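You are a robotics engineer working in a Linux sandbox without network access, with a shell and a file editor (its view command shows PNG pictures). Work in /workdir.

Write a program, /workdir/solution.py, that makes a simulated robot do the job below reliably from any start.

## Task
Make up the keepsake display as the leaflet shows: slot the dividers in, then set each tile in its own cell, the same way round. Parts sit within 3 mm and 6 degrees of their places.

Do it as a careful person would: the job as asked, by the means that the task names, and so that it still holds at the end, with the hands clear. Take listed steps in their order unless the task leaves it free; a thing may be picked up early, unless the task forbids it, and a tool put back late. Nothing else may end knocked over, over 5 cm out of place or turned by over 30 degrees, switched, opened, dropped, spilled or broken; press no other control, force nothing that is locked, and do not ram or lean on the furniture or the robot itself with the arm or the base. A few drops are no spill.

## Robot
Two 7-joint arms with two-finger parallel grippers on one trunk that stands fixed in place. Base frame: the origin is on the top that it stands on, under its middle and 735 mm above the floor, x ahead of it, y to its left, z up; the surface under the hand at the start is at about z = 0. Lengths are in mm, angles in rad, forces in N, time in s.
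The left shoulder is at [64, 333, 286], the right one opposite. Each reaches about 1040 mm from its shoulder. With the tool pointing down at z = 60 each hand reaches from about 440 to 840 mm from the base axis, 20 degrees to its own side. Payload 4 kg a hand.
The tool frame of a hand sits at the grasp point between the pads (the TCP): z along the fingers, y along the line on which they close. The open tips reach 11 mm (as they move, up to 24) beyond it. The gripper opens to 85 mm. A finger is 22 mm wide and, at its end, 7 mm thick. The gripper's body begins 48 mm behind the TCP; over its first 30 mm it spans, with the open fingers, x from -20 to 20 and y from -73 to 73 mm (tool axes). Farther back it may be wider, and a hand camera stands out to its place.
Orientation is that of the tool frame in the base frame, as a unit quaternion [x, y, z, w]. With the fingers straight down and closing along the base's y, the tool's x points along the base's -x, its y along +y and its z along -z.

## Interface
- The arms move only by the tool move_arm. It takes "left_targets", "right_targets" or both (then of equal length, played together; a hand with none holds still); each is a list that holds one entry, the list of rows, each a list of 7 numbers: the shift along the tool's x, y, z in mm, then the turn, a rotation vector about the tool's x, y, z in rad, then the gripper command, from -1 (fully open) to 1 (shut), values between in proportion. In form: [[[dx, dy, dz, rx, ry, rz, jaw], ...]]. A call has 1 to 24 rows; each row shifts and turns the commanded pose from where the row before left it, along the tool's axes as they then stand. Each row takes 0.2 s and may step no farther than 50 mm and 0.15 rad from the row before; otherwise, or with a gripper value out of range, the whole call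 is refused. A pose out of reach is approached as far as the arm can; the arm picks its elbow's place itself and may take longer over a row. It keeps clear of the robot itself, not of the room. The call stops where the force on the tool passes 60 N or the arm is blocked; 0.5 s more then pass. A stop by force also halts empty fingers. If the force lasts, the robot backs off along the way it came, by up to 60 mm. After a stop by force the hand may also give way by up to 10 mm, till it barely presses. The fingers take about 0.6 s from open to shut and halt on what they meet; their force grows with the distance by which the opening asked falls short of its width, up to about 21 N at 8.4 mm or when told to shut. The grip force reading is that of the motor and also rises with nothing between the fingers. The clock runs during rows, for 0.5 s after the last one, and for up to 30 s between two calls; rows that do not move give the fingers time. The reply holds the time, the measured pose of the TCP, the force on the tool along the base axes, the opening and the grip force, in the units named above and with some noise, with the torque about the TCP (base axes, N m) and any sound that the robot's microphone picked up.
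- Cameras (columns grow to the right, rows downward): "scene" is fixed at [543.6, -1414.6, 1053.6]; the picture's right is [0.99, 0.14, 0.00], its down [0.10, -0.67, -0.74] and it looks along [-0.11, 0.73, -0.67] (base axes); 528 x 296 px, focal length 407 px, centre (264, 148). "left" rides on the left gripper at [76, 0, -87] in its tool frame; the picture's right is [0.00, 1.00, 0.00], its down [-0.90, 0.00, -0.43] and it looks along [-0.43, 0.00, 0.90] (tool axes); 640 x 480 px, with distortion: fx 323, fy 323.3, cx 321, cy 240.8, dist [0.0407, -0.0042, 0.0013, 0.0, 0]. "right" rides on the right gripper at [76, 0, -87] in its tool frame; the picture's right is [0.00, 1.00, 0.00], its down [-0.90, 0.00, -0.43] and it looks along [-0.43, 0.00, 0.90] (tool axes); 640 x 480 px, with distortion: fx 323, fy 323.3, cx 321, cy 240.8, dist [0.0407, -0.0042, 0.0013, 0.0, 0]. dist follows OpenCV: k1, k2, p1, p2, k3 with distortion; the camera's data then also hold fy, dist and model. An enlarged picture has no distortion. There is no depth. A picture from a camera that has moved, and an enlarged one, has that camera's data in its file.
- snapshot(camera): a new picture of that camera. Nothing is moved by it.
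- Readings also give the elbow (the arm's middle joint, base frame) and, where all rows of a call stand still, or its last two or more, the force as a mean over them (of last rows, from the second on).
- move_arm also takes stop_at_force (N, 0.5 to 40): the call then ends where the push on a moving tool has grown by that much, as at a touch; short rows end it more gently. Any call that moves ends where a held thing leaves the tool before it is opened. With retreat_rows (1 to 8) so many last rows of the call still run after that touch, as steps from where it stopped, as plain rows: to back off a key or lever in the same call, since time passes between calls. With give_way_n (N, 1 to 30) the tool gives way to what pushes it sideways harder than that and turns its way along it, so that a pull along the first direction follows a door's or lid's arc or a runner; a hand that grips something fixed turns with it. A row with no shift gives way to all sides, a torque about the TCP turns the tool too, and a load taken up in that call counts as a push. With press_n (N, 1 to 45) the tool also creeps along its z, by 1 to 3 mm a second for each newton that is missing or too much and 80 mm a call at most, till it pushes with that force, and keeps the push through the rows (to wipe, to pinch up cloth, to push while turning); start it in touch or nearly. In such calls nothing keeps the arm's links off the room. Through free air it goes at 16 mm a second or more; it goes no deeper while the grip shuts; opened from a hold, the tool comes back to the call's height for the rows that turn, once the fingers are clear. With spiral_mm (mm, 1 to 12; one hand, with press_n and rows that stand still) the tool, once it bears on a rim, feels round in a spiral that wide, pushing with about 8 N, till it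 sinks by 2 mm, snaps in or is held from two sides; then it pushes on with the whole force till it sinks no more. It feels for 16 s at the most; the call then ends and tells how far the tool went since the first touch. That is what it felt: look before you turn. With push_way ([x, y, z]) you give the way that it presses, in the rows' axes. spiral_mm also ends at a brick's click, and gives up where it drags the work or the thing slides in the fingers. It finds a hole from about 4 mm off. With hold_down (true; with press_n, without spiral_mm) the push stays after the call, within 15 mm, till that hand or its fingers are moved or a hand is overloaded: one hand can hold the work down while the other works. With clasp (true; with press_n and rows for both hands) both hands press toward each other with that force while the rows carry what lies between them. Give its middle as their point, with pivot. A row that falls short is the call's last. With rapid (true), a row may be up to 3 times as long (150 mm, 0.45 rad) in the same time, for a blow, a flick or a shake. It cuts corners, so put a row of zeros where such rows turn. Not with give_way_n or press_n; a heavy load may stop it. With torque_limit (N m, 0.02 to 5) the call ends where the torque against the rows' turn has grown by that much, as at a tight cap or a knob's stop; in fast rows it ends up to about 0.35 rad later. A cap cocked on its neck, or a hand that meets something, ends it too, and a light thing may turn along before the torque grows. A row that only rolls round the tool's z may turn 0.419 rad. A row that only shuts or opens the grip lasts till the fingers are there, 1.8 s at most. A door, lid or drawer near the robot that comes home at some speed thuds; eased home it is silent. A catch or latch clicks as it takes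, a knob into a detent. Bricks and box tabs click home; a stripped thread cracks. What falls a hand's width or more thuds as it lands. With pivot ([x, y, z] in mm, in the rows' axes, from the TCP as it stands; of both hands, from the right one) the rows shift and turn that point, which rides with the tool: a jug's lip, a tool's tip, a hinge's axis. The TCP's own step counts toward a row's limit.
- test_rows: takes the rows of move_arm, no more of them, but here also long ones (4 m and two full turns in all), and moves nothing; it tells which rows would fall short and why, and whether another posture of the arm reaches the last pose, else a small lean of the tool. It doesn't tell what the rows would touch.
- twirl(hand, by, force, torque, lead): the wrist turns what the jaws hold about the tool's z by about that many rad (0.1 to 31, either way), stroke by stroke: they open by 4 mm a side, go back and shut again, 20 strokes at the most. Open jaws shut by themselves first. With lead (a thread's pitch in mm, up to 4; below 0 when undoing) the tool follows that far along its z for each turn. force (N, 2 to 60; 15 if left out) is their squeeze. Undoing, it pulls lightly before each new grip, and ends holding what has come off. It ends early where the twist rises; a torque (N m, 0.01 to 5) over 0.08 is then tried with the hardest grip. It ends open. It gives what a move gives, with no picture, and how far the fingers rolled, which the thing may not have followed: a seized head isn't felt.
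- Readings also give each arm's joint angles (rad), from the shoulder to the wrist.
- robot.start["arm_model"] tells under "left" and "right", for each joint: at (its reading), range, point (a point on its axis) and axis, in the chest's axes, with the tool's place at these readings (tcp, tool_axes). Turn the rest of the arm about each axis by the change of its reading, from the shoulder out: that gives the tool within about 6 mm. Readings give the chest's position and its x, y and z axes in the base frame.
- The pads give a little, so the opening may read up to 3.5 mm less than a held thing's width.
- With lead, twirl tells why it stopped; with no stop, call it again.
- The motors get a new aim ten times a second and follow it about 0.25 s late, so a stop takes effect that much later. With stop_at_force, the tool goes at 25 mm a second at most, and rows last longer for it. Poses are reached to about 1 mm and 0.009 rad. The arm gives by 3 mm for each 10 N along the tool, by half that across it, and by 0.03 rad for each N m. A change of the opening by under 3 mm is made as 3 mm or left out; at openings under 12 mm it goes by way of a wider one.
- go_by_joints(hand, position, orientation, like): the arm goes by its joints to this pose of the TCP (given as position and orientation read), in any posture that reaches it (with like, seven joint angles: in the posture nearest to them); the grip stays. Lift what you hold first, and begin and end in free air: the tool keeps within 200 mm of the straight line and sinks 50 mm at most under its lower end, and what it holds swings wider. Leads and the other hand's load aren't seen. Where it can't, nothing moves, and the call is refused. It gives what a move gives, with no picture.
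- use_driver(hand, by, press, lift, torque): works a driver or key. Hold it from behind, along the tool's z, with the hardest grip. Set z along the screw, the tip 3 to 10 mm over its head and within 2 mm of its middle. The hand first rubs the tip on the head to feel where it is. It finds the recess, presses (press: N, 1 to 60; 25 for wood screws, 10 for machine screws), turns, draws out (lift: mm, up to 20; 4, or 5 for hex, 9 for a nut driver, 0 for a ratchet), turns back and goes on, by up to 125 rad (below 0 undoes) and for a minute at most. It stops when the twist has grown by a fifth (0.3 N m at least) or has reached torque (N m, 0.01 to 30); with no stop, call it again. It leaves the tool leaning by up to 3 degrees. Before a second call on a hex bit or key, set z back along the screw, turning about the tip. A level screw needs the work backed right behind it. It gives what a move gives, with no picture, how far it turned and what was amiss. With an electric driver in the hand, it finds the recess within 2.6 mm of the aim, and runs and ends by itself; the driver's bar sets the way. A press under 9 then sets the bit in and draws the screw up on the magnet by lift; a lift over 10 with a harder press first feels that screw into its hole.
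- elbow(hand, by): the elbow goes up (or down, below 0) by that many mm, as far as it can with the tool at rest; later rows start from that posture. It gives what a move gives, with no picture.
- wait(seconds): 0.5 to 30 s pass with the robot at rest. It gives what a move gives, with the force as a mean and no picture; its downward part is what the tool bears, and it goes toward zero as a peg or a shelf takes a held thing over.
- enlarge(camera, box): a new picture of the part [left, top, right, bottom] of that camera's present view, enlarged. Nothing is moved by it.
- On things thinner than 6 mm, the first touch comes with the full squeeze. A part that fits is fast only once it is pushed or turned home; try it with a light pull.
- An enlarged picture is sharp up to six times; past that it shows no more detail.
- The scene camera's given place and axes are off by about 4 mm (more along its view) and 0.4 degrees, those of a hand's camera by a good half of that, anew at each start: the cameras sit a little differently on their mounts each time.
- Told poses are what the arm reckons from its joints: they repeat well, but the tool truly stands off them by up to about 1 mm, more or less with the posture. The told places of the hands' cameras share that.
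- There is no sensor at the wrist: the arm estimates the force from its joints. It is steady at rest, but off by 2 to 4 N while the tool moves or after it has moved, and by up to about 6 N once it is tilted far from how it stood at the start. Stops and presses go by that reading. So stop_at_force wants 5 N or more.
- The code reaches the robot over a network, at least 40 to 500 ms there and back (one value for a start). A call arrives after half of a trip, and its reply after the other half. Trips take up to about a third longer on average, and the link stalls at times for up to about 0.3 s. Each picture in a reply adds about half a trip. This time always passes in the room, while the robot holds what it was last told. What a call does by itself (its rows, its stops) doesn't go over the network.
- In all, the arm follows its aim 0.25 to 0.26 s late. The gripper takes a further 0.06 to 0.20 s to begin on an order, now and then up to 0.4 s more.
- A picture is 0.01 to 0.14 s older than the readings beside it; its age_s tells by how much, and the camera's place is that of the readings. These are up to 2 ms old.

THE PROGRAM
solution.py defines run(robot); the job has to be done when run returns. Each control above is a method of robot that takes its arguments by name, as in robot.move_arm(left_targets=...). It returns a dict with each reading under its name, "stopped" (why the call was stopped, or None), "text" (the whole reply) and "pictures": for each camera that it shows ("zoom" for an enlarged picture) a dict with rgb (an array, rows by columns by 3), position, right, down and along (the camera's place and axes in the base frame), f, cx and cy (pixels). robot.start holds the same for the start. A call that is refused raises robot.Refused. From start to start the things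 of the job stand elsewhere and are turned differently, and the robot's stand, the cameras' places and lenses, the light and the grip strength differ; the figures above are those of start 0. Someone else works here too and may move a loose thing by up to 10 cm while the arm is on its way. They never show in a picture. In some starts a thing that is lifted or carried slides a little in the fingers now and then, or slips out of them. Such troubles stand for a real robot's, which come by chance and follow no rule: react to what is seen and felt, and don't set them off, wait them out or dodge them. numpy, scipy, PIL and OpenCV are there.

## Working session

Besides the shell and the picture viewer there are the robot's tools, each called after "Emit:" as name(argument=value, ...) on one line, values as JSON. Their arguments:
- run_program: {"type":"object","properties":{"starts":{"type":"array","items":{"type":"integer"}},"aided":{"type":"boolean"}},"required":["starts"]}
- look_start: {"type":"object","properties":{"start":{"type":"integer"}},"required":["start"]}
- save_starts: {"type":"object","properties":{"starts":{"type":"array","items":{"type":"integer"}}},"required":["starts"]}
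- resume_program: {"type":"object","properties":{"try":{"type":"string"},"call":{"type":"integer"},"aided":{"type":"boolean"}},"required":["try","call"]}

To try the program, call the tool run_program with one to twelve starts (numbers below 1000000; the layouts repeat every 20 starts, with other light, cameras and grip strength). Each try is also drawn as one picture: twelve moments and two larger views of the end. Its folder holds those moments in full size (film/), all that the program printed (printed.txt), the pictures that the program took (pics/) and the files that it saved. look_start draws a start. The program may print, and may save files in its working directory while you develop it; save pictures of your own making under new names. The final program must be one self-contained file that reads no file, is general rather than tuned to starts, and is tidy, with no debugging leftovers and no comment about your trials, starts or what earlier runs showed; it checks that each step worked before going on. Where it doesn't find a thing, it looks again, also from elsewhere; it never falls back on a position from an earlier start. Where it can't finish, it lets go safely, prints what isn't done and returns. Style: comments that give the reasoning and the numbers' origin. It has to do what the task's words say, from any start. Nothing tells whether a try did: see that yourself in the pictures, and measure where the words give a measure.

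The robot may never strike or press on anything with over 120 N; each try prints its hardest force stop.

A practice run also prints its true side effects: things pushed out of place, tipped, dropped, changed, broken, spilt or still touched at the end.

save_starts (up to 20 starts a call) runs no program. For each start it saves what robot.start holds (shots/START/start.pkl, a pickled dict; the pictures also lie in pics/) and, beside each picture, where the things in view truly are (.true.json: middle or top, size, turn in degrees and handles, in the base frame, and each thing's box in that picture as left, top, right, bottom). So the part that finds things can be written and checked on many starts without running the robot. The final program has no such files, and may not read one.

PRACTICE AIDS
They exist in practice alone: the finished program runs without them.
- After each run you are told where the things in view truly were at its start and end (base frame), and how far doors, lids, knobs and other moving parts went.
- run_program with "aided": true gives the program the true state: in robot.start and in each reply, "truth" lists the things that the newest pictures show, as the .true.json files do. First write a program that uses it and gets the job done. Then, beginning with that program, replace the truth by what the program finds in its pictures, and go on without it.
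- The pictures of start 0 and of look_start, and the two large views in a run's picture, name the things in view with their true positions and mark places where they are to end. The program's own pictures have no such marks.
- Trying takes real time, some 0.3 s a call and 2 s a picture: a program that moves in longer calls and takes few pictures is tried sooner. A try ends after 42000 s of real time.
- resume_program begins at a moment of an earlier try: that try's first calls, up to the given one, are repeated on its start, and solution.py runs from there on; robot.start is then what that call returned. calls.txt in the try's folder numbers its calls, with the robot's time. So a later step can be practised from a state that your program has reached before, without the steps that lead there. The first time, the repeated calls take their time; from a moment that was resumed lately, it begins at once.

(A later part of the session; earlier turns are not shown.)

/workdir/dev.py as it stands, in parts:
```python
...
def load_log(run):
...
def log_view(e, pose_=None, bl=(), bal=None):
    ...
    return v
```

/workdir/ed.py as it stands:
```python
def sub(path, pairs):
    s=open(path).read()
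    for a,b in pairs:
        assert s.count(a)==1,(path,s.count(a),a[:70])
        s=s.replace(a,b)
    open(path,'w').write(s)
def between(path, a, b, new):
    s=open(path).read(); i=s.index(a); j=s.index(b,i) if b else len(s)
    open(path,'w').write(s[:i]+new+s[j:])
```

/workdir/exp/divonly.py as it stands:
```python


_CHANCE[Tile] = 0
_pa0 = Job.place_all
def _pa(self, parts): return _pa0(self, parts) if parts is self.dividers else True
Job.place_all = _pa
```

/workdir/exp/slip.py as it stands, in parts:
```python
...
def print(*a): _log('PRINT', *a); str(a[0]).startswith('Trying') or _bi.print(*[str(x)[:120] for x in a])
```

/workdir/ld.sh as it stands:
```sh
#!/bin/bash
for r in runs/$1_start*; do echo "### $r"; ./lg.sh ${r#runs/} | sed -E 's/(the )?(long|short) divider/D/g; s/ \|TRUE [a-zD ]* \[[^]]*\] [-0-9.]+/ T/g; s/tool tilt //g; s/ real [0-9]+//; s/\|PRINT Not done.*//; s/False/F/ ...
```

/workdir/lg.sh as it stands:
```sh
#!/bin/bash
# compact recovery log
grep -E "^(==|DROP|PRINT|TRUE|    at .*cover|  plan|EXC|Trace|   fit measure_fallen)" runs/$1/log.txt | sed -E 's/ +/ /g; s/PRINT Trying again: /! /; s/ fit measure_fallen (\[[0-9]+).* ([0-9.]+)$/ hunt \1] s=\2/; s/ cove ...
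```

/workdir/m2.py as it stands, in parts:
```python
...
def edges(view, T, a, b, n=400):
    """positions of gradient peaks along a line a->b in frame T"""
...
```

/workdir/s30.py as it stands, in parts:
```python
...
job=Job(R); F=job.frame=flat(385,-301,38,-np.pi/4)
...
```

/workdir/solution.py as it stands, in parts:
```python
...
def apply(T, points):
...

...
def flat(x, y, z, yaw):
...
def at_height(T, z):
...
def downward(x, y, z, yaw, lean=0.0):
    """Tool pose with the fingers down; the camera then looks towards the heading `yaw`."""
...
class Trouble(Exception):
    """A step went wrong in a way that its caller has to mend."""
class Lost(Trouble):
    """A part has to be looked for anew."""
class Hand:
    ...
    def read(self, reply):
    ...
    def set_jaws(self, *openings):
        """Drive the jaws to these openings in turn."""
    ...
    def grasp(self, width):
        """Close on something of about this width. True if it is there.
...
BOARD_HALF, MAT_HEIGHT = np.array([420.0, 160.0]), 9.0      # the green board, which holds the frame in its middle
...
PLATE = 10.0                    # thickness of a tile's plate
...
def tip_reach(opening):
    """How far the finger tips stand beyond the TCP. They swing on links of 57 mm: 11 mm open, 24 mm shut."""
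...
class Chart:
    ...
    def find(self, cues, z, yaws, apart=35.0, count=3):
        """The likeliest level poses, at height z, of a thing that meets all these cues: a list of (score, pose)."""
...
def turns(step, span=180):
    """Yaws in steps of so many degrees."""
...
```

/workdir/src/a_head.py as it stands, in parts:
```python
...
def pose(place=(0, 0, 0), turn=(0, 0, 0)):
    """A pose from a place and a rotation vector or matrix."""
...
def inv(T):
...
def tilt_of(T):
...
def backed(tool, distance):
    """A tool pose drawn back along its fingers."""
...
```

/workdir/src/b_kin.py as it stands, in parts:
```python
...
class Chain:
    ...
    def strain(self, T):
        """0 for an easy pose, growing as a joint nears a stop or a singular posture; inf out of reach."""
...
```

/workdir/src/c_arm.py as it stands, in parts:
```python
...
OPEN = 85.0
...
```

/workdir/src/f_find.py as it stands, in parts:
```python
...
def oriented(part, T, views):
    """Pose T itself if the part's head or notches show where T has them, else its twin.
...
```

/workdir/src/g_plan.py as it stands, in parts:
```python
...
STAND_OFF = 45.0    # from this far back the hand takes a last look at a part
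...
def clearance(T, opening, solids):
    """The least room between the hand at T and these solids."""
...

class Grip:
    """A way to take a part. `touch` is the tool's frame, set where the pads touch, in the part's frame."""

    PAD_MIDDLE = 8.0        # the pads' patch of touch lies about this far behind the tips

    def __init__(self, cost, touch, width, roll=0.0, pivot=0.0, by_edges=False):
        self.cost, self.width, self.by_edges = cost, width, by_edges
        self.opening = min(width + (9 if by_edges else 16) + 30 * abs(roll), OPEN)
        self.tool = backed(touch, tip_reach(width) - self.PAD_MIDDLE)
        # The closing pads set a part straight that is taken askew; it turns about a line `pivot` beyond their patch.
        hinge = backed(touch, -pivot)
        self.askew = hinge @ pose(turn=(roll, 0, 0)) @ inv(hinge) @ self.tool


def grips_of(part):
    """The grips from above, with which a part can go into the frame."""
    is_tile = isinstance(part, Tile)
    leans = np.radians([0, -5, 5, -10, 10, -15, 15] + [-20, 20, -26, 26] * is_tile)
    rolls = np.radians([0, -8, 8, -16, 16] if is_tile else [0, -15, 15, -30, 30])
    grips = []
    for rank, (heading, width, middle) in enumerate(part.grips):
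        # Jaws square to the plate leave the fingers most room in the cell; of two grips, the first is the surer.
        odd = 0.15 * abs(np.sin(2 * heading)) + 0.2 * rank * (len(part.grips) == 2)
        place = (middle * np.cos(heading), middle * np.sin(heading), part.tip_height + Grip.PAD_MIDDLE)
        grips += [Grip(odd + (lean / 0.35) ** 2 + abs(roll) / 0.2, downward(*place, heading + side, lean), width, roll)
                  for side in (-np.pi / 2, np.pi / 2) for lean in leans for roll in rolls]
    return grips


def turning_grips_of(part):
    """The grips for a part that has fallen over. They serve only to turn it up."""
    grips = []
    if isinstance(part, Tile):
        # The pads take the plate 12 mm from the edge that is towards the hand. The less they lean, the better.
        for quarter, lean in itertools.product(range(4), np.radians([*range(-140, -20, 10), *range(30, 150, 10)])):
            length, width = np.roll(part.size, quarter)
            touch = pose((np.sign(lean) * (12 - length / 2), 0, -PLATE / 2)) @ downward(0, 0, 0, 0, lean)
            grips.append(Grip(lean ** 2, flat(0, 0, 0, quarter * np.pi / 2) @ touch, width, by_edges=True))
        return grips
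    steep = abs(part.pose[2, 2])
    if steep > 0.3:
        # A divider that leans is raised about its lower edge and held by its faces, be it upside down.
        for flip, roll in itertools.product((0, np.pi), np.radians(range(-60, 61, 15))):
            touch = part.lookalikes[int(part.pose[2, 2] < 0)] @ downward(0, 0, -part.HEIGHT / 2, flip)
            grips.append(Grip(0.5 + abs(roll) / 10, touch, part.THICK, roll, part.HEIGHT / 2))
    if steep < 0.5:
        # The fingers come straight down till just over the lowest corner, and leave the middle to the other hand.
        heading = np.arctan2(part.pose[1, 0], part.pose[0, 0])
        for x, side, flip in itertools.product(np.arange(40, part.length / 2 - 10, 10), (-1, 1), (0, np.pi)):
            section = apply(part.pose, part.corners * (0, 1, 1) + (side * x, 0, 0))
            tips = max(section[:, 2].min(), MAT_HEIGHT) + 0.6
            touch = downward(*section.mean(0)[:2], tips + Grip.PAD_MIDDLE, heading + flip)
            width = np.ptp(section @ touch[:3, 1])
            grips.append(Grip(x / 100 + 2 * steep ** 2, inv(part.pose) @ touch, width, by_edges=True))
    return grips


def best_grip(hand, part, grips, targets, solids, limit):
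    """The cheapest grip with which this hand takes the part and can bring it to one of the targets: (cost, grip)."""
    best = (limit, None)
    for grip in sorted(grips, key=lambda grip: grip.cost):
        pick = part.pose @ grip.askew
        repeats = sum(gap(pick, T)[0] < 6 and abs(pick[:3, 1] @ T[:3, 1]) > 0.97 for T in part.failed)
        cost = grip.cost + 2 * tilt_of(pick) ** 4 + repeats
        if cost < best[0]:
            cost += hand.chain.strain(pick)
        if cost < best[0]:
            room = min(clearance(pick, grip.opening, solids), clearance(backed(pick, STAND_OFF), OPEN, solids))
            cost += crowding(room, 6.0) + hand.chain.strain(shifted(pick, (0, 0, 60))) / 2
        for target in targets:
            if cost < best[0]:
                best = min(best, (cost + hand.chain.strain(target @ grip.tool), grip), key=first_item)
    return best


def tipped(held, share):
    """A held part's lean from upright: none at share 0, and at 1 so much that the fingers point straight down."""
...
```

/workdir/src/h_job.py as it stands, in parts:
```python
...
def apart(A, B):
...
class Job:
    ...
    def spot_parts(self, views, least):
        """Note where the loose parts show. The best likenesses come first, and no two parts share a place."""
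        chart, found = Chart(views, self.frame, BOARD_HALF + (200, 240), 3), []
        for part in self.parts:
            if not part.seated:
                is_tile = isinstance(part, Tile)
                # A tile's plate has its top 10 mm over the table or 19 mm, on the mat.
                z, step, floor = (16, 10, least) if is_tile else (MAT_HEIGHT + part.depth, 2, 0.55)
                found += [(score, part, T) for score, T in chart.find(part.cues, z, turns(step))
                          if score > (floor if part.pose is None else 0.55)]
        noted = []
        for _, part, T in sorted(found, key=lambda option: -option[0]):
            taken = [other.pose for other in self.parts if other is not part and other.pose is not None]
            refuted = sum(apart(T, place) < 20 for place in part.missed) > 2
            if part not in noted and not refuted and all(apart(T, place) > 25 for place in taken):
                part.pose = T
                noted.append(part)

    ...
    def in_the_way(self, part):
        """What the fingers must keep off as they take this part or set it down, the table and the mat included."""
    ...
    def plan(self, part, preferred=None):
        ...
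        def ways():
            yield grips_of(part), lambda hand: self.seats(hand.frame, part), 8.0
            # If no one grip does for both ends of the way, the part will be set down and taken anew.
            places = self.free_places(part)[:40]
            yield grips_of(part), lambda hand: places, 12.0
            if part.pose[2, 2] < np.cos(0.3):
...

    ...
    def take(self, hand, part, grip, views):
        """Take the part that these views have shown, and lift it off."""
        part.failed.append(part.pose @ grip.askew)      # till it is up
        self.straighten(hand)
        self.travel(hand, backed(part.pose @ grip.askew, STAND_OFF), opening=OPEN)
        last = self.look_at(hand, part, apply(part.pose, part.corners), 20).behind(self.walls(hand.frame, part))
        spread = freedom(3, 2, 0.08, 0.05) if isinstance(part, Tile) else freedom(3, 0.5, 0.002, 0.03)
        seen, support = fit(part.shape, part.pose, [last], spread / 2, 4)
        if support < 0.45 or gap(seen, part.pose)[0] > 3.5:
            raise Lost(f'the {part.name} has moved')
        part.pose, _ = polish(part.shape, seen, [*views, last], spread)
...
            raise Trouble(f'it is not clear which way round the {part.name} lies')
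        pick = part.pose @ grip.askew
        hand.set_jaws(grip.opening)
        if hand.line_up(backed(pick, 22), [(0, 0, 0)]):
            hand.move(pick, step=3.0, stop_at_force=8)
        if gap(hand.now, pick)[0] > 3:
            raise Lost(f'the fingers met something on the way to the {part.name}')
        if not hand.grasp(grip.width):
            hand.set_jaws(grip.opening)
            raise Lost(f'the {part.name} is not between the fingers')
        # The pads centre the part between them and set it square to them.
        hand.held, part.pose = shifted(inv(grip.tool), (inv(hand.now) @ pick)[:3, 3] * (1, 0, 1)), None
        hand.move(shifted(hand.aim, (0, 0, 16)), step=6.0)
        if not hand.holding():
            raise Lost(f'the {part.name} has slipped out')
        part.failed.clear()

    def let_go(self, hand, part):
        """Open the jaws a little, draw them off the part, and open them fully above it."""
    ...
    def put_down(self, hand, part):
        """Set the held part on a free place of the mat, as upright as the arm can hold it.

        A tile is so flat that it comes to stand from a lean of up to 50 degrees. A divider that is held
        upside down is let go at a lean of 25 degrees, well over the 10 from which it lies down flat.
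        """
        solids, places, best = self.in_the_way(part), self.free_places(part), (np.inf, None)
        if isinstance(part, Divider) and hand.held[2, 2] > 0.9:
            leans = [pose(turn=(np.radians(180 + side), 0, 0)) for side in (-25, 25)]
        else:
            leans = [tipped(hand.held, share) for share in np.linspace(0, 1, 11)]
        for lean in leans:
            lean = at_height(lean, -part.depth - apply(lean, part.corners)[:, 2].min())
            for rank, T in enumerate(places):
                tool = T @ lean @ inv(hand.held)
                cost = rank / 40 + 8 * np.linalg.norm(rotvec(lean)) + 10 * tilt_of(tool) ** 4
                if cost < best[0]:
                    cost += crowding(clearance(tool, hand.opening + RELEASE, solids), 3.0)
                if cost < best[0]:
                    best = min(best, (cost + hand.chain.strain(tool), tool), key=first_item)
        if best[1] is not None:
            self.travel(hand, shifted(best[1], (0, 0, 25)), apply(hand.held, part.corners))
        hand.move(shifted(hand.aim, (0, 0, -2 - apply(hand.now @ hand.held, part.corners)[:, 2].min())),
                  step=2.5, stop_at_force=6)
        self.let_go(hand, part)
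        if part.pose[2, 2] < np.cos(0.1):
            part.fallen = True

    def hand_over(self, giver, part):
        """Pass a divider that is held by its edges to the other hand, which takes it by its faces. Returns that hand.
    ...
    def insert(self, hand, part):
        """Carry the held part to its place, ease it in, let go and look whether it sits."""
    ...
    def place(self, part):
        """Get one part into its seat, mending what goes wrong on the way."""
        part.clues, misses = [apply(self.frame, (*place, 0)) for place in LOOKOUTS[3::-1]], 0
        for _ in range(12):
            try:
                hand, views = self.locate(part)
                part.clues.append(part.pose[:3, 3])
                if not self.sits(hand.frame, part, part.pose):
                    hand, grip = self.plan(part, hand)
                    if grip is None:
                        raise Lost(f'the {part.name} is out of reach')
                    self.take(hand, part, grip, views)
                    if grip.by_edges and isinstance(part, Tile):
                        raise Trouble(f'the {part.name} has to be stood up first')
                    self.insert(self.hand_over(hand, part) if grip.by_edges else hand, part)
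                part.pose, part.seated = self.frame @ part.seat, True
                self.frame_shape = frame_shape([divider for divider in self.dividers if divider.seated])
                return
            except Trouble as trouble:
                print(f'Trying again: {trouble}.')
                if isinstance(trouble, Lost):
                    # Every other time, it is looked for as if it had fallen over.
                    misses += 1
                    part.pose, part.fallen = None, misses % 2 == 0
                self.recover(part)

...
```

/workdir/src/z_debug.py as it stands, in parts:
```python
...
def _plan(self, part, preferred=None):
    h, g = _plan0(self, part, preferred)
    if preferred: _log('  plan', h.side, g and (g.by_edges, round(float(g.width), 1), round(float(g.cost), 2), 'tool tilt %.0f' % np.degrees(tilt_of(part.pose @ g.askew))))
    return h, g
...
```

Emit:
run_program(starts=[0,4,8,11,2,6], aided=true)

```text
start 0: the program ran to its end; ended at 656 s after 322 calls; force stops 0; side effects: none; picture: runs/021_start0/film.png
truly, at the start (base frame, mm): long divider middle [110.0, -187.0, 21.0], turned -45.0 degrees; long divider middle [159.0, -138.0, 21.0], turned -45.0 degrees; short divider middle [209.0, -88.0, 21.0], turned -45.0 degrees; short divider middle [258.0, -39.0, 21.0], turned -45.0 degrees; cotton reel tile middle [361.0, -486.0, 28.0], turned 106.0 degrees; wooden house tile middle [663.0, -426.0, 26.0], turned 29.0 degrees; thimble tile middle [694.0, -494.0, 27.0], turned -40.0 degrees; wooden star tile middle [573.0, -361.0, 26.0], turned -45.0 degrees; holiday photo tile middle [436.0, -597.0, 24.0], turned -16.0 degrees; wooden heart tile middle [563.0, -700.0, 26.0], turned -135.0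 degrees; paper rose tile middle [694.0, -616.0, 21.0], turned 55.0 degrees; toy block tile middle [802.0, -493.0, 24.0], turned -48.0 degrees; party cork tile middle [513.0, -488.0, 29.0], turned -6.0 degrees; keepsake display leaflet middle [575.0, -111.0, 133.0], turned -45.0 degrees; keepsake frame middle [385.0, -301.0, 24.0], turned -45.0 degrees; project board middle [385.0, -301.0, 10.0], turned -45.0 degrees
truly, at the end (base frame, mm): long divider middle [365.0, -322.0, 26.0], turned 135.0 degrees; long divider middle [407.0, -279.0, 26.0], turned -45.0 degrees; short divider middle [413.0, -328.0, 26.0], turned 45.0 degrees; short divider middle [358.0, -273.0, 26.0], turned -135.0 degrees; cotton reel tile middle [361.0, -486.0, 28.0], turned 106.0 degrees; wooden house tile middle [663.0, -426.0, 26.0], turned 29.0 degrees; thimble tile middle [694.0, -494.0, 27.0], turned -40.0 degrees; wooden star tile middle [573.0, -361.0, 26.0], turned -45.0 degrees; holiday photo tile middle [436.0, -597.0, 24.0], turned -16.0 degrees; wooden heart tile middle [563.0, -700.0, 26.0], turned -135.0 degrees; paper rose tile middle [694.0, -616.0, 21.0], turned 54.0 degrees; toy block tile middle [802.0, -493.0, 24.0], turned -48.0 degrees; party cork tile middle [513.0, -488.0, 29.0], turned -6.0 degrees
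Not done: cotton reel, house, thimble, star, photo, heart, rose, toy block, cork.

start 4: the program ran to its end; ended at 838 s after 423 calls; force stops 0; side effects: none; picture: runs/021_start4/film.png
truly, at the start (base frame, mm): long divider middle [110.0, -187.0, 21.0], turned -45.0 degrees; long divider middle [159.0, -138.0, 21.0], turned -45.0 degrees; short divider middle [209.0, -88.0, 21.0], turned -45.0 degrees; short divider middle [258.0, -39.0, 21.0], turned -45.0 degrees; cotton reel tile middle [425.0, -593.0, 25.0], turned 165.0 degrees; wooden house tile middle [657.0, -443.0, 26.0], turned -150.0 degrees; thimble tile middle [648.0, -564.0, 27.0], turned -45.0 degrees; wooden star tile middle [489.0, -405.0, 26.0], turned 43.0 degrees; holiday photo tile middle [434.0, -482.0, 26.0], turned -60.0 degrees; wooden heart tile middle [550.0, -720.0, 23.0], turned -7.0 degrees; paper rose tile middle [754.0, -501.0, 26.0], turned -167.0 degrees; toy block tile middle [566.0, -485.0, 26.0], turned -74.0 degrees; party cork tile middle [547.0, -275.0, 29.0], turned 148.0 degrees; keepsake display leaflet middle [572.0, -95.0, 133.0], turned -45.0 degrees; keepsake frame middle [385.0, -301.0, 24.0], turned -45.0 degrees; project board middle [385.0, -301.0, 10.0], turned -45.0 degrees
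truly, at the end (base frame, mm): long divider middle [407.0, -279.0, 26.0], turned -45.0 degrees; long divider middle [365.0, -321.0, 26.0], turned -45.0 degrees; short divider middle [414.0, -328.0, 26.0], turned -135.0 degrees; short divider middle [358.0, -273.0, 26.0], turned 45.0 degrees; cotton reel tile middle [425.0, -593.0, 25.0], turned 164.0 degrees; wooden house tile middle [657.0, -443.0, 26.0], turned -150.0 degrees; thimble tile middle [648.0, -564.0, 27.0], turned -45.0 degrees; wooden star tile middle [489.0, -405.0, 26.0], turned 43.0 degrees; holiday photo tile middle [434.0, -482.0, 26.0], turned -60.0 degrees; wooden heart tile middle [550.0, -720.0, 23.0], turned -7.0 degrees; paper rose tile middle [754.0, -501.0, 26.0], turned -167.0 degrees; toy block tile middle [566.0, -485.0, 26.0], turned -74.0 degrees; party cork tile middle [547.0, -275.0, 29.0], turned 148.0 degrees
Not done: cotton reel, house, thimble, star, photo, heart, rose, toy block, cork.

start 8: the program ran to its end; ended at 1773 s after 532 calls; force stops 0; side effects: none; picture: runs/021_start8/film.png
truly, at the start (base frame, mm): long divider middle [110.0, -187.0, 21.0], turned -45.0 degrees; long divider middle [159.0, -138.0, 21.0], turned -45.0 degrees; short divider middle [209.0, -88.0, 21.0], turned -45.0 degrees; short divider middle [258.0, -39.0, 21.0], turned -45.0 degrees; cotton reel tile middle [491.0, -522.0, 28.0], turned 70.0 degrees; wooden house tile middle [747.0, -542.0, 25.0], turned -25.0 degrees; thimble tile middle [706.0, -418.0, 27.0], turned -40.0 degrees; wooden star tile middle [573.0, -361.0, 26.0], turned -45.0 degrees; holiday photo tile middle [494.0, -646.0, 25.0], turned 161.0 degrees; wooden heart tile middle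 [596.0, -702.0, 24.0], turned -166.0 degrees; paper rose tile middle [785.0, -458.0, 23.0], turned -103.0 degrees; toy block tile middle [610.0, -472.0, 26.0], turned -144.0 degrees; party cork tile middle [509.0, -424.0, 29.0], turned -45.0 degrees; keepsake display leaflet middle [575.0, -111.0, 133.0], turned -45.0 degrees; keepsake frame middle [385.0, -301.0, 24.0], turned -45.0 degrees; project board middle [385.0, -301.0, 10.0], turned -45.0 degrees
truly, at the end (base frame, mm): long divider middle [407.0, -280.0, 26.0], turned 135.0 degrees; long divider middle [364.0, -322.0, 26.0], turned -45.0 degrees; short divider middle [358.0, -274.0, 26.0], turned 45.0 degrees; short divider middle [413.0, -329.0, 26.0], turned -135.0 degrees; cotton reel tile middle [491.0, -522.0, 28.0], turned 70.0 degrees; wooden house tile middle [747.0, -542.0, 25.0], turned -25.0 degrees; thimble tile middle [706.0, -418.0, 27.0], turned -40.0 degrees; wooden star tile middle [573.0, -361.0, 26.0], turned -45.0 degrees; holiday photo tile middle [494.0, -646.0, 25.0], turned 161.0 degrees; wooden heart tile middle [596.0, -702.0, 24.0], turned -166.0 degrees; paper rose tile middle [785.0, -458.0, 23.0], turned -103.0 degrees; toy block tile middle [610.0, -472.0, 26.0], turned -144.0 degrees; party cork tile middle [509.0, -424.0, 29.0], turned -45.0 degrees
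Not done: cotton reel, house, thimble, star, photo, heart, rose, toy block, cork.

start 11: the program ran to its end; ended at 764 s after 382 calls; force stops 0; side effects: none; picture: runs/021_start11/film.png
truly, at the start (base frame, mm): long divider middle [110.0, -187.0, 21.0], turned -45.0 degrees; long divider middle [159.0, -138.0, 21.0], turned -45.0 degrees; short divider middle [209.0, -88.0, 21.0], turned -45.0 degrees; short divider middle [258.0, -39.0, 21.0], turned -45.0 degrees; cotton reel tile middle [468.0, -648.0, 24.0], turned -66.0 degrees; wooden house tile middle [686.0, -416.0, 26.0], turned -50.0 degrees; thimble tile middle [760.0, -458.0, 27.0], turned 126.0 degrees; wooden star tile middle [573.0, -361.0, 26.0], turned -45.0 degrees; holiday photo tile middle [451.0, -475.0, 26.0], turned 29.0 degrees; wooden heart tile middle [231.0, -504.0, 17.0], turned -93.0 degrees; paper rose tile middle [733.0, -535.0, 26.0], turned 130.0 degrees; toy block tile middle [689.0, -612.0, 23.0], turned -109.0 degrees; party cork tile middle [509.0, -424.0, 29.0], turned -45.0 degrees; keepsake display leaflet middle [575.0, -111.0, 133.0], turned -45.0 degrees; keepsake frame middle [385.0, -301.0, 24.0], turned -45.0 degrees; project board middle [385.0, -301.0, 10.0], turned -45.0 degrees
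truly, at the end (base frame, mm): long divider middle [407.0, -279.0, 26.0], turned 135.0 degrees; long divider middle [364.0, -322.0, 26.0], turned -45.0 degrees; short divider middle [209.0, -88.0, 21.0], turned -45.0 degrees; short divider middle [293.0, -99.0, 17.0], turned -17.0 degrees; cotton reel tile middle [468.0, -648.0, 24.0], turned -66.0 degrees; wooden house tile middle [686.0, -416.0, 26.0], turned -50.0 degrees; thimble tile middle [760.0, -458.0, 27.0], turned 126.0 degrees; wooden star tile middle [573.0, -361.0, 26.0], turned -45.0 degrees; holiday photo tile middle [451.0, -475.0, 26.0], turned 29.0 degrees; wooden heart tile middle [231.0, -504.0, 17.0], turned -93.0 degrees; paper rose tile middle [733.0, -535.0, 26.0], turned 130.0 degrees; toy block tile middle [690.0, -612.0, 23.0], turned -109.0 degrees; party cork tile middle [509.0, -424.0, 29.0], turned -45.0 degrees
Giving up: without all dividers the tiles have no cells.
Not done: short divider, short divider, cotton reel, house, thimble, star, photo, heart, rose, toy block, cork.

start 2: the program ran to its end; ended at 661 s after 362 calls; force stops 0; side effects: none; picture: runs/021_start2/film.png
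truly, at the start (base frame, mm): long divider middle [110.0, -187.0, 21.0], turned -45.0 degrees; long divider middle [159.0, -138.0, 21.0], turned -45.0 degrees; short divider middle [209.0, -88.0, 21.0], turned -45.0 degrees; short divider middle [258.0, -39.0, 21.0], turned -45.0 degrees; cotton reel tile middle [291.0, -528.0, 19.0], turned 169.0 degrees; wooden house tile middle [643.0, -431.0, 26.0], turned -45.0 degrees; thimble tile middle [728.0, -520.0, 27.0], turned -143.0 degrees; wooden star tile middle [573.0, -361.0, 26.0], turned -45.0 degrees; holiday photo tile middle [529.0, -668.0, 26.0], turned 16.0 degrees; wooden heart tile middle [611.0, -627.0, 26.0], turned -50.0 degrees; paper rose tile middle [742.0, -417.0, 24.0], turned 83.0 degrees; toy block tile middle [549.0, -477.0, 26.0], turned 164.0 degrees; party cork tile middle [497.0, -398.0, 29.0], turned -39.0 degrees; keepsake display leaflet middle [597.0, -119.0, 133.0], turned -45.0 degrees; keepsake frame middle [385.0, -301.0, 24.0], turned -45.0 degrees; project board middle [385.0, -301.0, 10.0], turned -45.0 degrees
truly, at the end (base frame, mm): long divider middle [365.0, -322.0, 26.0], turned -45.0 degrees; long divider middle [407.0, -279.0, 26.0], turned -45.0 degrees; short divider middle [414.0, -328.0, 26.0], turned -135.0 degrees; short divider middle [358.0, -273.0, 26.0], turned -135.0 degrees; cotton reel tile middle [291.0, -528.0, 19.0], turned 169.0 degrees; wooden house tile middle [643.0, -431.0, 26.0], turned -45.0 degrees; thimble tile middle [728.0, -520.0, 27.0], turned -143.0 degrees; wooden star tile middle [573.0, -361.0, 26.0], turned -45.0 degrees; holiday photo tile middle [529.0, -668.0, 26.0], turned 16.0 degrees; wooden heart tile middle [611.0,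 -627.0, 26.0], turned -50.0 degrees; paper rose tile middle [743.0, -417.0, 24.0], turned 83.0 degrees; toy block tile middle [549.0, -477.0, 26.0], turned 164.0 degrees; party cork tile middle [497.0, -398.0, 29.0], turned -39.0 degrees
Not done: cotton reel, house, thimble, star, photo, heart, rose, toy block, cork.

start 6: the program ran to its end; ended at 1199 s after 393 calls; force stops 0; side effects: none; picture: runs/021_start6/film.png
truly, at the start (base frame, mm): long divider middle [110.0, -187.0, 21.0], turned -45.0 degrees; long divider middle [159.0, -138.0, 21.0], turned -45.0 degrees; short divider middle [209.0, -88.0, 21.0], turned -45.0 degrees; short divider middle [258.0, -39.0, 21.0], turned -45.0 degrees; cotton reel tile middle [309.0, -466.0, 26.0], turned 162.0 degrees; wooden house tile middle [719.0, -395.0, 24.0], turned -180.0 degrees; thimble tile middle [680.0, -578.0, 27.0], turned 5.0 degrees; wooden star tile middle [580.0, -344.0, 26.0], turned -13.0 degrees; holiday photo tile middle [426.0, -612.0, 22.0], turned -5.0 degrees; wooden heart tile middle [603.0, -693.0, 24.0], turned -139.0 degrees; paper rose tile middle [787.0, -452.0, 22.0], turned 117.0 degrees; toy block tile middle [605.0, -464.0, 26.0], turned -68.0 degrees; party cork tile middle [494.0, -424.0, 29.0], turned -79.0 degrees; keepsake display leaflet middle [575.0, -111.0, 133.0], turned -45.0 degrees; keepsake frame middle [385.0, -301.0, 24.0], turned -45.0 degrees; project board middle [385.0, -301.0, 10.0], turned -45.0 degrees
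truly, at the end (base frame, mm): long divider middle [137.0, -193.0, 17.0], turned -45.0 degrees; long divider middle [407.0, -280.0, 26.0], turned -45.0 degrees; short divider middle [209.0, -88.0, 21.0], turned -45.0 degrees; short divider middle [258.0, -39.0, 21.0], turned -45.0 degrees; cotton reel tile middle [309.0, -466.0, 26.0], turned 162.0 degrees; wooden house tile middle [720.0, -395.0, 24.0], turned -180.0 degrees; thimble tile middle [680.0, -578.0, 27.0], turned 5.0 degrees; wooden star tile middle [580.0, -344.0, 26.0], turned -13.0 degrees; holiday photo tile middle [426.0, -612.0, 22.0], turned -5.0 degrees; wooden heart tile middle [604.0, -693.0, 24.0], turned -139.0 degrees; paper rose tile middle [787.0, -452.0, 22.0], turned 117.0 degrees; toy block tile middle [605.0, -464.0, 26.0], turned -68.0 degrees; party cork tile middle [494.0, -424.0, 29.0], turned -79.0 degrees
Giving up: without all dividers the tiles have no cells.
Not done: long divider, short divider, short divider, cotton reel, house, thimble, star, photo, heart, rose, toy block,
```

```bash
cd /workdir && ./ld.sh 021 '|!.*|!' | cut -c1-1100
```

```text
### runs/021_start0
### runs/021_start11
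== D | left (F, 4.0, 0.0, '0') |! dropped | hunt [56] s=0.73 | at [ 290 -109 13] tilt 121 c0.91 T 60 | right None |! D is out of reach. | hunt [62] s=0.53 | at [295 -88 21] tilt 64 c0.86 T 60 | right (E, 23.3, 0.79, '0') |! D is not between the fingers. | hunt [68] s=0.81 | at [ 289 -108 11] tilt 122 c0.95 T 57 | right None |! D is out of reach. | hunt [74] s=0.78 | at [ 289 -107 11] tilt 122 c0.94 T 57 | right None |! D is out of reach. | hunt [79] s=0.79 | at [295 -88 24] tilt 58 c0.88 T 57 | right None |! D is out of reach. | hunt [85] s=0.79 | at [295 -88 24] tilt 58 c0.89 T 57 | right None |! D is out of reach. | hunt [90] s=0.81 | at [295 -88 23] tilt 58 c0.89 T 57 | right None |! D is out of reach. | hunt [96] s=0.79 | at [295 -88 24] tilt 58 c0.88 T 57 | right None |! D is out of reach. | hunt [101] s=0.81 | at [ 289 -108 11] tilt 122 c0.94 T 57 | right None |! D is out of reach. | hunt [107] s=0.79 | at [ 289 -108 11] tilt 122 c0.94 T 57 | right None |! D is out of reach. | hunt [112] s=0.83 | at [295 -88 23] tilt 58 c0.89 T 57 | right None |! D is out of reach. |PRINT Givin
### runs/021_start2
== D | right (F, 4.0, 0.06, '5') |! dropped | hunt [78] s=0.76 | at [ 406 -321 39] tilt 91 c0.82 T 90 | right (E, 24.1, 0.5, '0') |! D has to be taken another way. | right (F, 4.0, 0.06, '5') 
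### runs/021_start4
== D | left (F, 4.0, 0.0, '0') |! D has slipped out. |PRINT slid along [11 -0 0] 0.72 -> 0.83 | hunt [57] s=0.83 | at [258 -37 32] tilt 0 c0.78 | right (F, 4.0, 0.06, '5') |! dropped | hunt [63] s=0.76 | at [ 355 -141 31] tilt 81 c0.80 T 80 | right (E, 24.3, 0.45, '0') |! there is no place to hand D over. | hunt [69] s=0.77 | at [ 562 -576 11] tilt 92 c0.85 T 90 | right (E, 24.1, 0.4, '0')
== D | right (F, 4.0, 0.06, '5') |! dropped | hunt [91] s=0.81 | at [257 -99 10] tilt 125 c0.95 T 54 | left (F, 4.0, 0.58, '10') |! D has to be taken another way. | right (F, 4.0, 0.06, '5') 
### runs/021_start6
== D | left (F, 4.0, 0.06, '5') |! dropped | hunt [34] s=0.76 | at [ 146 -183 10] tilt 117 c0.95 T 118 | left (E, 23.2, 0.82, '0') |! D is not between the fingers. | hunt [47] s=0.40 | at [ 625 -279 27] tilt 73 c0.02 T 123 |! D does not show round there. | hunt [52] s=0.79 | at [ 144 -185 10] tilt 123 c0.96 T 123 | right None |! D is out of reach. T 123 |! the right hand cannot look at [ 863. -788. 60.]. T 123 |! the right hand cannot look at [ 884. -785. 56.]. | hunt [78] s=0.06 | at [ 438 -370 27] tilt 1 c-0.02 T 123 |! D does not show round there. | hunt [83] s=0.80 | at [ 144 -185 10] tilt 122 c0.95 T 123 | right None |! D is out of reach. | hunt [89] s=0.73 | at [ 144 -185 10] tilt 121 c0.93 T 123 | right None |! D is out of reach. | hunt [94] s=0.79 | at [ 144 -185 10] tilt 122 c0.93 T 123 | right None |! D is out of reach. | hunt [100] s=0.54 | at [268 -49 32] tilt 1 c0.15 T 123 |! D does not show round there. | hunt [105] s=0.74 | at [ 144 -185 10] tilt 122 c0.94 T 123 | right None |! D is out of reach. |PRINT Giving up: without all dividers the tiles have no cells. 
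### runs/021_start8
== D | left (F, 4.0, 0.06, '5') |! dropped | hunt [18] s=0.64 | at [ 125 -199 20] tilt 69 c0.90 T 56 | left (E, 23.9, 0.65, '0') |! D is not between the fingers. |! D was not found. | hunt [34] s=0.63 | at [ 126 -198 23] tilt 56 c0.93 T 54 | right None |! D is out of reach. |! D was not found. | hunt [49] s=0.61 | at [ 125 -199 20] tilt 67 c0.90 T 54 | left (E, 23.7, 0.8, '0') |! D is not between the fingers. |! D was not found. | hunt [65] s=0.72 | at [ 126 -198 25] tilt 50 c0.93 T 51 | left (F, 4.0, 0.58, '5')
== D | right (F, 4.0, 0.0, '0') |! dropped | hunt [113] s=0.82 | at [ 403 -205 40] tilt 88 c0.85 T 90 | right (E, 24.1, 0.6, '0') |! the right hand did not arrive (stopped in row 13 (right hand): the held thing left the tool; the commanded pose is now the measured one). | hunt [119] s=0.82 | at [ 311 -193 10] tilt 91 c0.88 T 90 | right (E, 24.0, 0.4, '0') |! D has to be taken another way. | right (F, 4.0, 0.06, '5') 
```

```bash
cd /workdir && head -30 s30.py
```

```text
from dev import *
class R:
    start=pickle.load(open('shots/0/start.pkl','rb')); Refused=KeyError
class Stop(Exception): pass
job=Job(R); F=job.frame=flat(385,-301,38,-np.pi/4)
for h in job.hands: h.frame=F
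job.scenery=[s.placed(F@pose((0,200,-38))) for s in leaflet_solids()]+[MAST]
for d,v in zip(job.dividers,(-115,-45,25,95)): d.pose=F@pose((-275,v,-5))
job.holders=[b.placed(d.pose,1.) for d in job.dividers for b in d.holders]
def park(h):
    r,b,z=PARKED[h.side]; x,y=h.chain.shoulder[:2]+r*np.array([np.cos(b),np.sin(b)]); h.now=h.aim=downward(x,y,z,b+np.pi); h.joints=h.chain.solve(h.now)
def travel(h,goal,*a,**k):
    way=h.path([at_height(h.aim,100),goal],45.); bad=sum(h.chain.solve(T) is None or h.chain.strain(T)==np.inf for T in way)
    h.now=h.aim=goal; h.joints=h.chain.solve(goal); print('   travel',h.side,goal[:3,3].round(),'tilt %.0f'%np.degrees(tilt_of(goal)),'strain %.2f'%h.chain.strain(goal),'bad on way',bad,len(way))
job.straighten=lambda h:0; job.park=park; job.travel=travel
def swing(self,T): print('   swing',self.side,T[:3,3].round(),'tilt %.0f'%np.degrees(tilt_of(T)),'strain %.2f room %.0f'%(self.chain.strain(T),job.room_to_swing(self,T)),self.chain.solve(T).round(2)); raise Stop
Hand.swing=swing
def stop(*a,**k): raise Stop
Hand.move=stop
p=job.dividers[0]
if __name__=='__main__':
  for u,v,z,roll,yaw in [(-275,-80,-27,90,0),(-275,-80,-27,-90,0),(-275,-115,-17,90,0),(-275,-115,-17,-90,0),(-200,130,-27,90,5),(-200,130,-27,-90,0),(0,0,2,90,90),(0,0,2,-90,20),(0,0,-22,90,20),(-275,-80,-21,50,0),(-275,-80,-21,125,0),(-275,-80,-21,65,0)]:
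    for h in job.hands: park(h)
    p.pose=F@flat(u,v,z,np.radians(yaw))@pose(turn=(np.radians(roll),0,0))@pose((0,0,12))
    t0=time.time(); hand,grip=job.plan(p); print((u,v,z,roll,yaw),hand.side,grip and (grip.by_edges,round(grip.width,1),round(grip.cost,2),'tilt %.0f'%np.degrees(tilt_of(p.pose@grip.askew))),'%.1fs'%(time.time()-t0))
    if grip and grip.by_edges:
        hand.now=hand.aim=p.pose@grip.tool; hand.joints=hand.chain.solve(hand.now); hand.held=inv(grip.tool); p.pose=None; t0=time.time()
        try: job.hand_over(hand,p)
        except Stop: print('   %.1fs'%(time.time()-t0))
        except Trouble as e: print('   ',e)
```

```bash
cd /workdir && cat > s39.py <<'E'
from s30 import *
for run,n,i in (('021_start6',52,1),('021_start8',34,0),('021_start11',85,2)):
    pics,fits=load_log(run); f=[f for f in fits if f['who']=='measure_fallen' and f['n'][0]==n][0]
    p=job.dividers[i]; vs=[log_view(pics[k],P,b) for k,P,b in zip(f['n'],f['poses'],f['bl'])]
    for k,d in enumerate(job.dividers): d.pose=F@d.seat if k<i else F@pose((-275,(-115,-45,25,25)[k],-5))
    p.pose=oriented(p,f['T'],vs); print(run,'tilt',np.degrees(np.arccos(p.pose[2,2])),(inv(F)@p.pose)[:3,3])
    S=job.in_the_way(p)
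    for g in turning_grips_of(p):
        pick=p.pose@g.askew
        if tilt_of(pick)<.45: print('  tilt %.0f'%np.degrees(tilt_of(pick)),[round(h.chain.strain(pick),2) for h in job.hands],[(k,round(float(clearance(pick,g.opening,[s])),1)) for k,s in enumerate(S) if clearance(pick,g.opening,[s])<2],round(clearance(backed(pick,STAND_OFF),OPEN,S),1))
E
python3 s39.py
```

```text
021_start6 tilt 122.87711004241416 [-251.393  -88.61   -27.412]
  tilt 3 [0.0, inf] [] 43.7
  tilt 12 [0.0, inf] [(14, -20.6)] -29.3
  tilt 12 [0.0, inf] [(14, -20.6)] -29.3
  tilt 3 [0.15, inf] [] 43.7
021_start8 tilt 55.614345364795696 [-255.034 -110.473  -14.349]
  tilt 26 [0.0, inf] [(1, -3.3), (14, -73.3)] -74.8
  tilt 11 [0.0, inf] [(14, -13.1)] -20.8
  tilt 4 [0.21, inf] [(23, -0.3)] 35.0
  tilt 4 [0.0, inf] [(23, -0.3)] 35.0
  tilt 11 [0.0, inf] [(14, -13.1)] -20.8
  tilt 26 [0.0, inf] [(1, -3.3), (14, -73.3)] -74.8
021_start11 tilt 57.56753935617422 [-213.283   87.1    -13.662]
  tilt 2 [0.0, 0.4] [(12, -2.1)] 38.0
  tilt 13 [0.64, 0.0] [(12, -9.4)] 39.4
  tilt 13 [0.0, 0.0] [(12, -9.4)] 39.4
  tilt 2 [0.0, 0.4] [(12, -2.1)] 38.0
```

```bash
cd /workdir && cat > /tmp/ed5.py <<'E'
exec(open('ed.py').read())
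J='src/h_job.py'
between('src/g_plan.py','class Grip:','def grips_of(','''INSERT, SET_DOWN, HAND_OVER = range(3)      # what a grip is good for


class Grip:
    """A way to take a part. `touch` is the tool's frame, set where the pads touch, in the part's frame."""

    PAD_MIDDLE = 8.0        # the pads' patch of touch lies about this far behind the tips

    def __init__(self, purpose, cost, touch, width, roll=0.0, spare=16.0, otherwise=None):
        self.purpose, self.cost, self.width = purpose, cost, width
        self.opening = min(width + spare + 30 * abs(roll), OPEN)
        self.tool = backed(touch, tip_reach(width) - self.PAD_MIDDLE)
        # A part that is taken askew about the tool's x is set straight by the closing pads.
        self.askew = backed(touch @ pose(turn=(roll, 0, 0)), tip_reach(width) - self.PAD_MIDDLE)
        self.otherwise = otherwise      # the grip that it turns into if the part gives way and the jaws close on


''')
between('src/g_plan.py','def turning_grips_of(','def best_grip(','''def fallen_tile_grips(tile):
    """The pads take the plate by its edges, 12 mm from the one towards the hand. The less they lean, the better."""
    grips = []
    for quarter, lean in itertools.product(range(4), np.radians([*range(-140, -20, 10), *range(30, 150, 10)])):
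        length, width = np.roll(tile.size, quarter)
        touch = pose((np.sign(lean) * (12 - length / 2), 0, -PLATE / 2)) @ downward(0, 0, 0, 0, lean)
        grips.append(Grip(SET_DOWN, lean ** 2, flat(0, 0, 0, quarter * np.pi / 2) @ touch, width, spare=9))
    return grips


def fallen_divider_grips(divider):
    """One that stands, be it upside down, is taken by its faces, and one that lies by its edges."""
    T = divider.pose
    upper = divider.lookalikes[int(T[2, 2] < 0)]
    grips = [Grip(SET_DOWN, abs(roll), upper @ downward(x, 0, divider.tip_height + Grip.PAD_MIDDLE, flip),
                  divider.THICK, roll)
             for x in (0, -30, 30) for flip in (0, np.pi) for roll in np.radians([0, -15, 15, -30, 30])]
    if abs(T[2, 2]) > np.cos(0.55):
        return grips
    # The fingers come straight down till just over the lowest corner, and leave the middle to the other hand.
    for x, side, flip in itertools.product(np.arange(40, divider.length / 2 - 10, 10), (-1, 1), (0, np.pi)):
        section = apply(T, divider.corners * (0, 1, 1) + (side * x, 0, 0))
        tips = max(section[:, 2].min(), MAT_HEIGHT) + 0.6
        touch = downward(*section.mean(0)[:2], tips + Grip.PAD_MIDDLE, np.arctan2(T[1, 0], T[0, 0]) + flip)
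        # If it lies aslant by more than about 25 degrees, the pads stand it up instead.
        stood_up = Grip(SET_DOWN, 0, upper @ downward(side * x, 0, 0.6 - divider.HEIGHT + Grip.PAD_MIDDLE, flip),
                        divider.THICK)
        grips.append(Grip(HAND_OVER, x / 100, inv(T) @ touch, np.ptp(section @ touch[:3, 1]), spare=9,
                          otherwise=stood_up))
    return grips


''')
sub('src/g_plan.py',[('''        grips += [Grip(odd + (lean / 0.35) ** 2 + abs(roll) / 0.2, downward(*place, heading + side, lean), width, roll)
''','''        grips += [Grip(INSERT, odd + (lean / 0.35) ** 2 + abs(roll) / 0.2, downward(*place, heading + side, lean),
                       width, roll)
''')])
sub(J,[
("                yield turning_grips_of(part), lambda hand: [part.pose], 16.0","                fallen = fallen_tile_grips if isinstance(part, Tile) else fallen_divider_grips\n                yield fallen(part), lambda hand: [part.pose], 16.0"),
('"""Take the part that these views have shown, and lift it off."""','"""Take the part that these views have shown, and lift it off. Returns the grip that came of it."""'),
("if part.head and not grip.by_edges and oriented(part, part.pose, [*views, last]) is not part.pose:","if part.head and grip.purpose == INSERT and oriented(part, part.pose, [*views, last]) is not part.pose:"),
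('''        if not hand.grasp(grip.width):
            hand.set_jaws(grip.opening)
            raise Lost(f'the {part.name} is not between the fingers')
''','''        if not hand.grasp(grip.width):
            if not (grip.otherwise and hand.grasp(grip.otherwise.width)):
                hand.set_jaws(grip.opening)
                raise Lost(f'the {part.name} is not between the fingers')
            grip = grip.otherwise
'''),
("        part.failed.clear()\n","        part.failed.clear()\n        return grip\n"),
('''                    self.take(hand, part, grip, views)
                    if grip.by_edges and isinstance(part, Tile):
                        raise Trouble(f'the {part.name} has to be stood up first')
                    self.insert(self.hand_over(hand, part) if grip.by_edges else hand, part)
''','''                    grip = self.take(hand, part, grip, views)
                    if grip.purpose == SET_DOWN:
                        raise Trouble(f'the {part.name} has to be turned up first')
                    self.insert(self.hand_over(hand, part) if grip.purpose == HAND_OVER else hand, part)
'''),
('''        if isinstance(part, Divider) and hand.held[2, 2] > 0.9:
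            leans = [pose(turn=(np.radians(180 + side), 0, 0)) for side in (-25, 25)]
        else:
            leans = [tipped(hand.held, share) for share in np.linspace(0, 1, 11)]
        for lean in leans:
            lean = at_height(lean, -part.depth - apply(lean, part.corners)[:, 2].min())
''','''        leans, raised = [tipped(hand.held, share) for share in np.linspace(0, 1, 11)], 0.0
        if isinstance(part, Divider) and hand.held[2, 2] > 0.9:
            # The lower finger may then meet the mat 5 mm before the divider does.
            leans, raised = [pose(turn=(np.radians(180 + side), 0, 0)) for side in (-25, 25)], 5.0
        for lean in leans:
            lean = at_height(lean, raised - part.depth - apply(lean, part.corners)[:, 2].min())
'''),
('''                found += [(score, part, T) for score, T in chart.find(part.cues, z, turns(step))
                          if score > (floor if part.pose is None else 0.55)]
''','''                for score, T in chart.find(part.cues, z, turns(step)):
                    stays = part.pose is not None and apart(T, part.pose) < 20 and score > 0.35
                    if stays or score > (floor if part.pose is None else 0.55):
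                        found.append((score + 0.3 * stays, part, T))
'''),
('''        """Note where the loose parts show. The best likenesses come first, and no two parts share a place."""
''','''        """Note where the loose parts show. No two share a place; those that have stayed and the likest come first."""
'''),
])
sub('src/z_debug.py',[("g.by_edges","'FSE'[g.purpose]")])
E
python3 /tmp/ed5.py; grep -n by_edges src/*; 
cat > exp/early.py <<'E'


_ins5 = Job.insert
class _R2:
    random = _rng.random
    def integers(self, a, b, g=_rng): return g.integers(1, 5)
_rng = _R2()
E
./build.sh dev && cat exp/slip.py exp/divonly.py exp/early.py >> solution.py
```

```text
2093 solution.py
```

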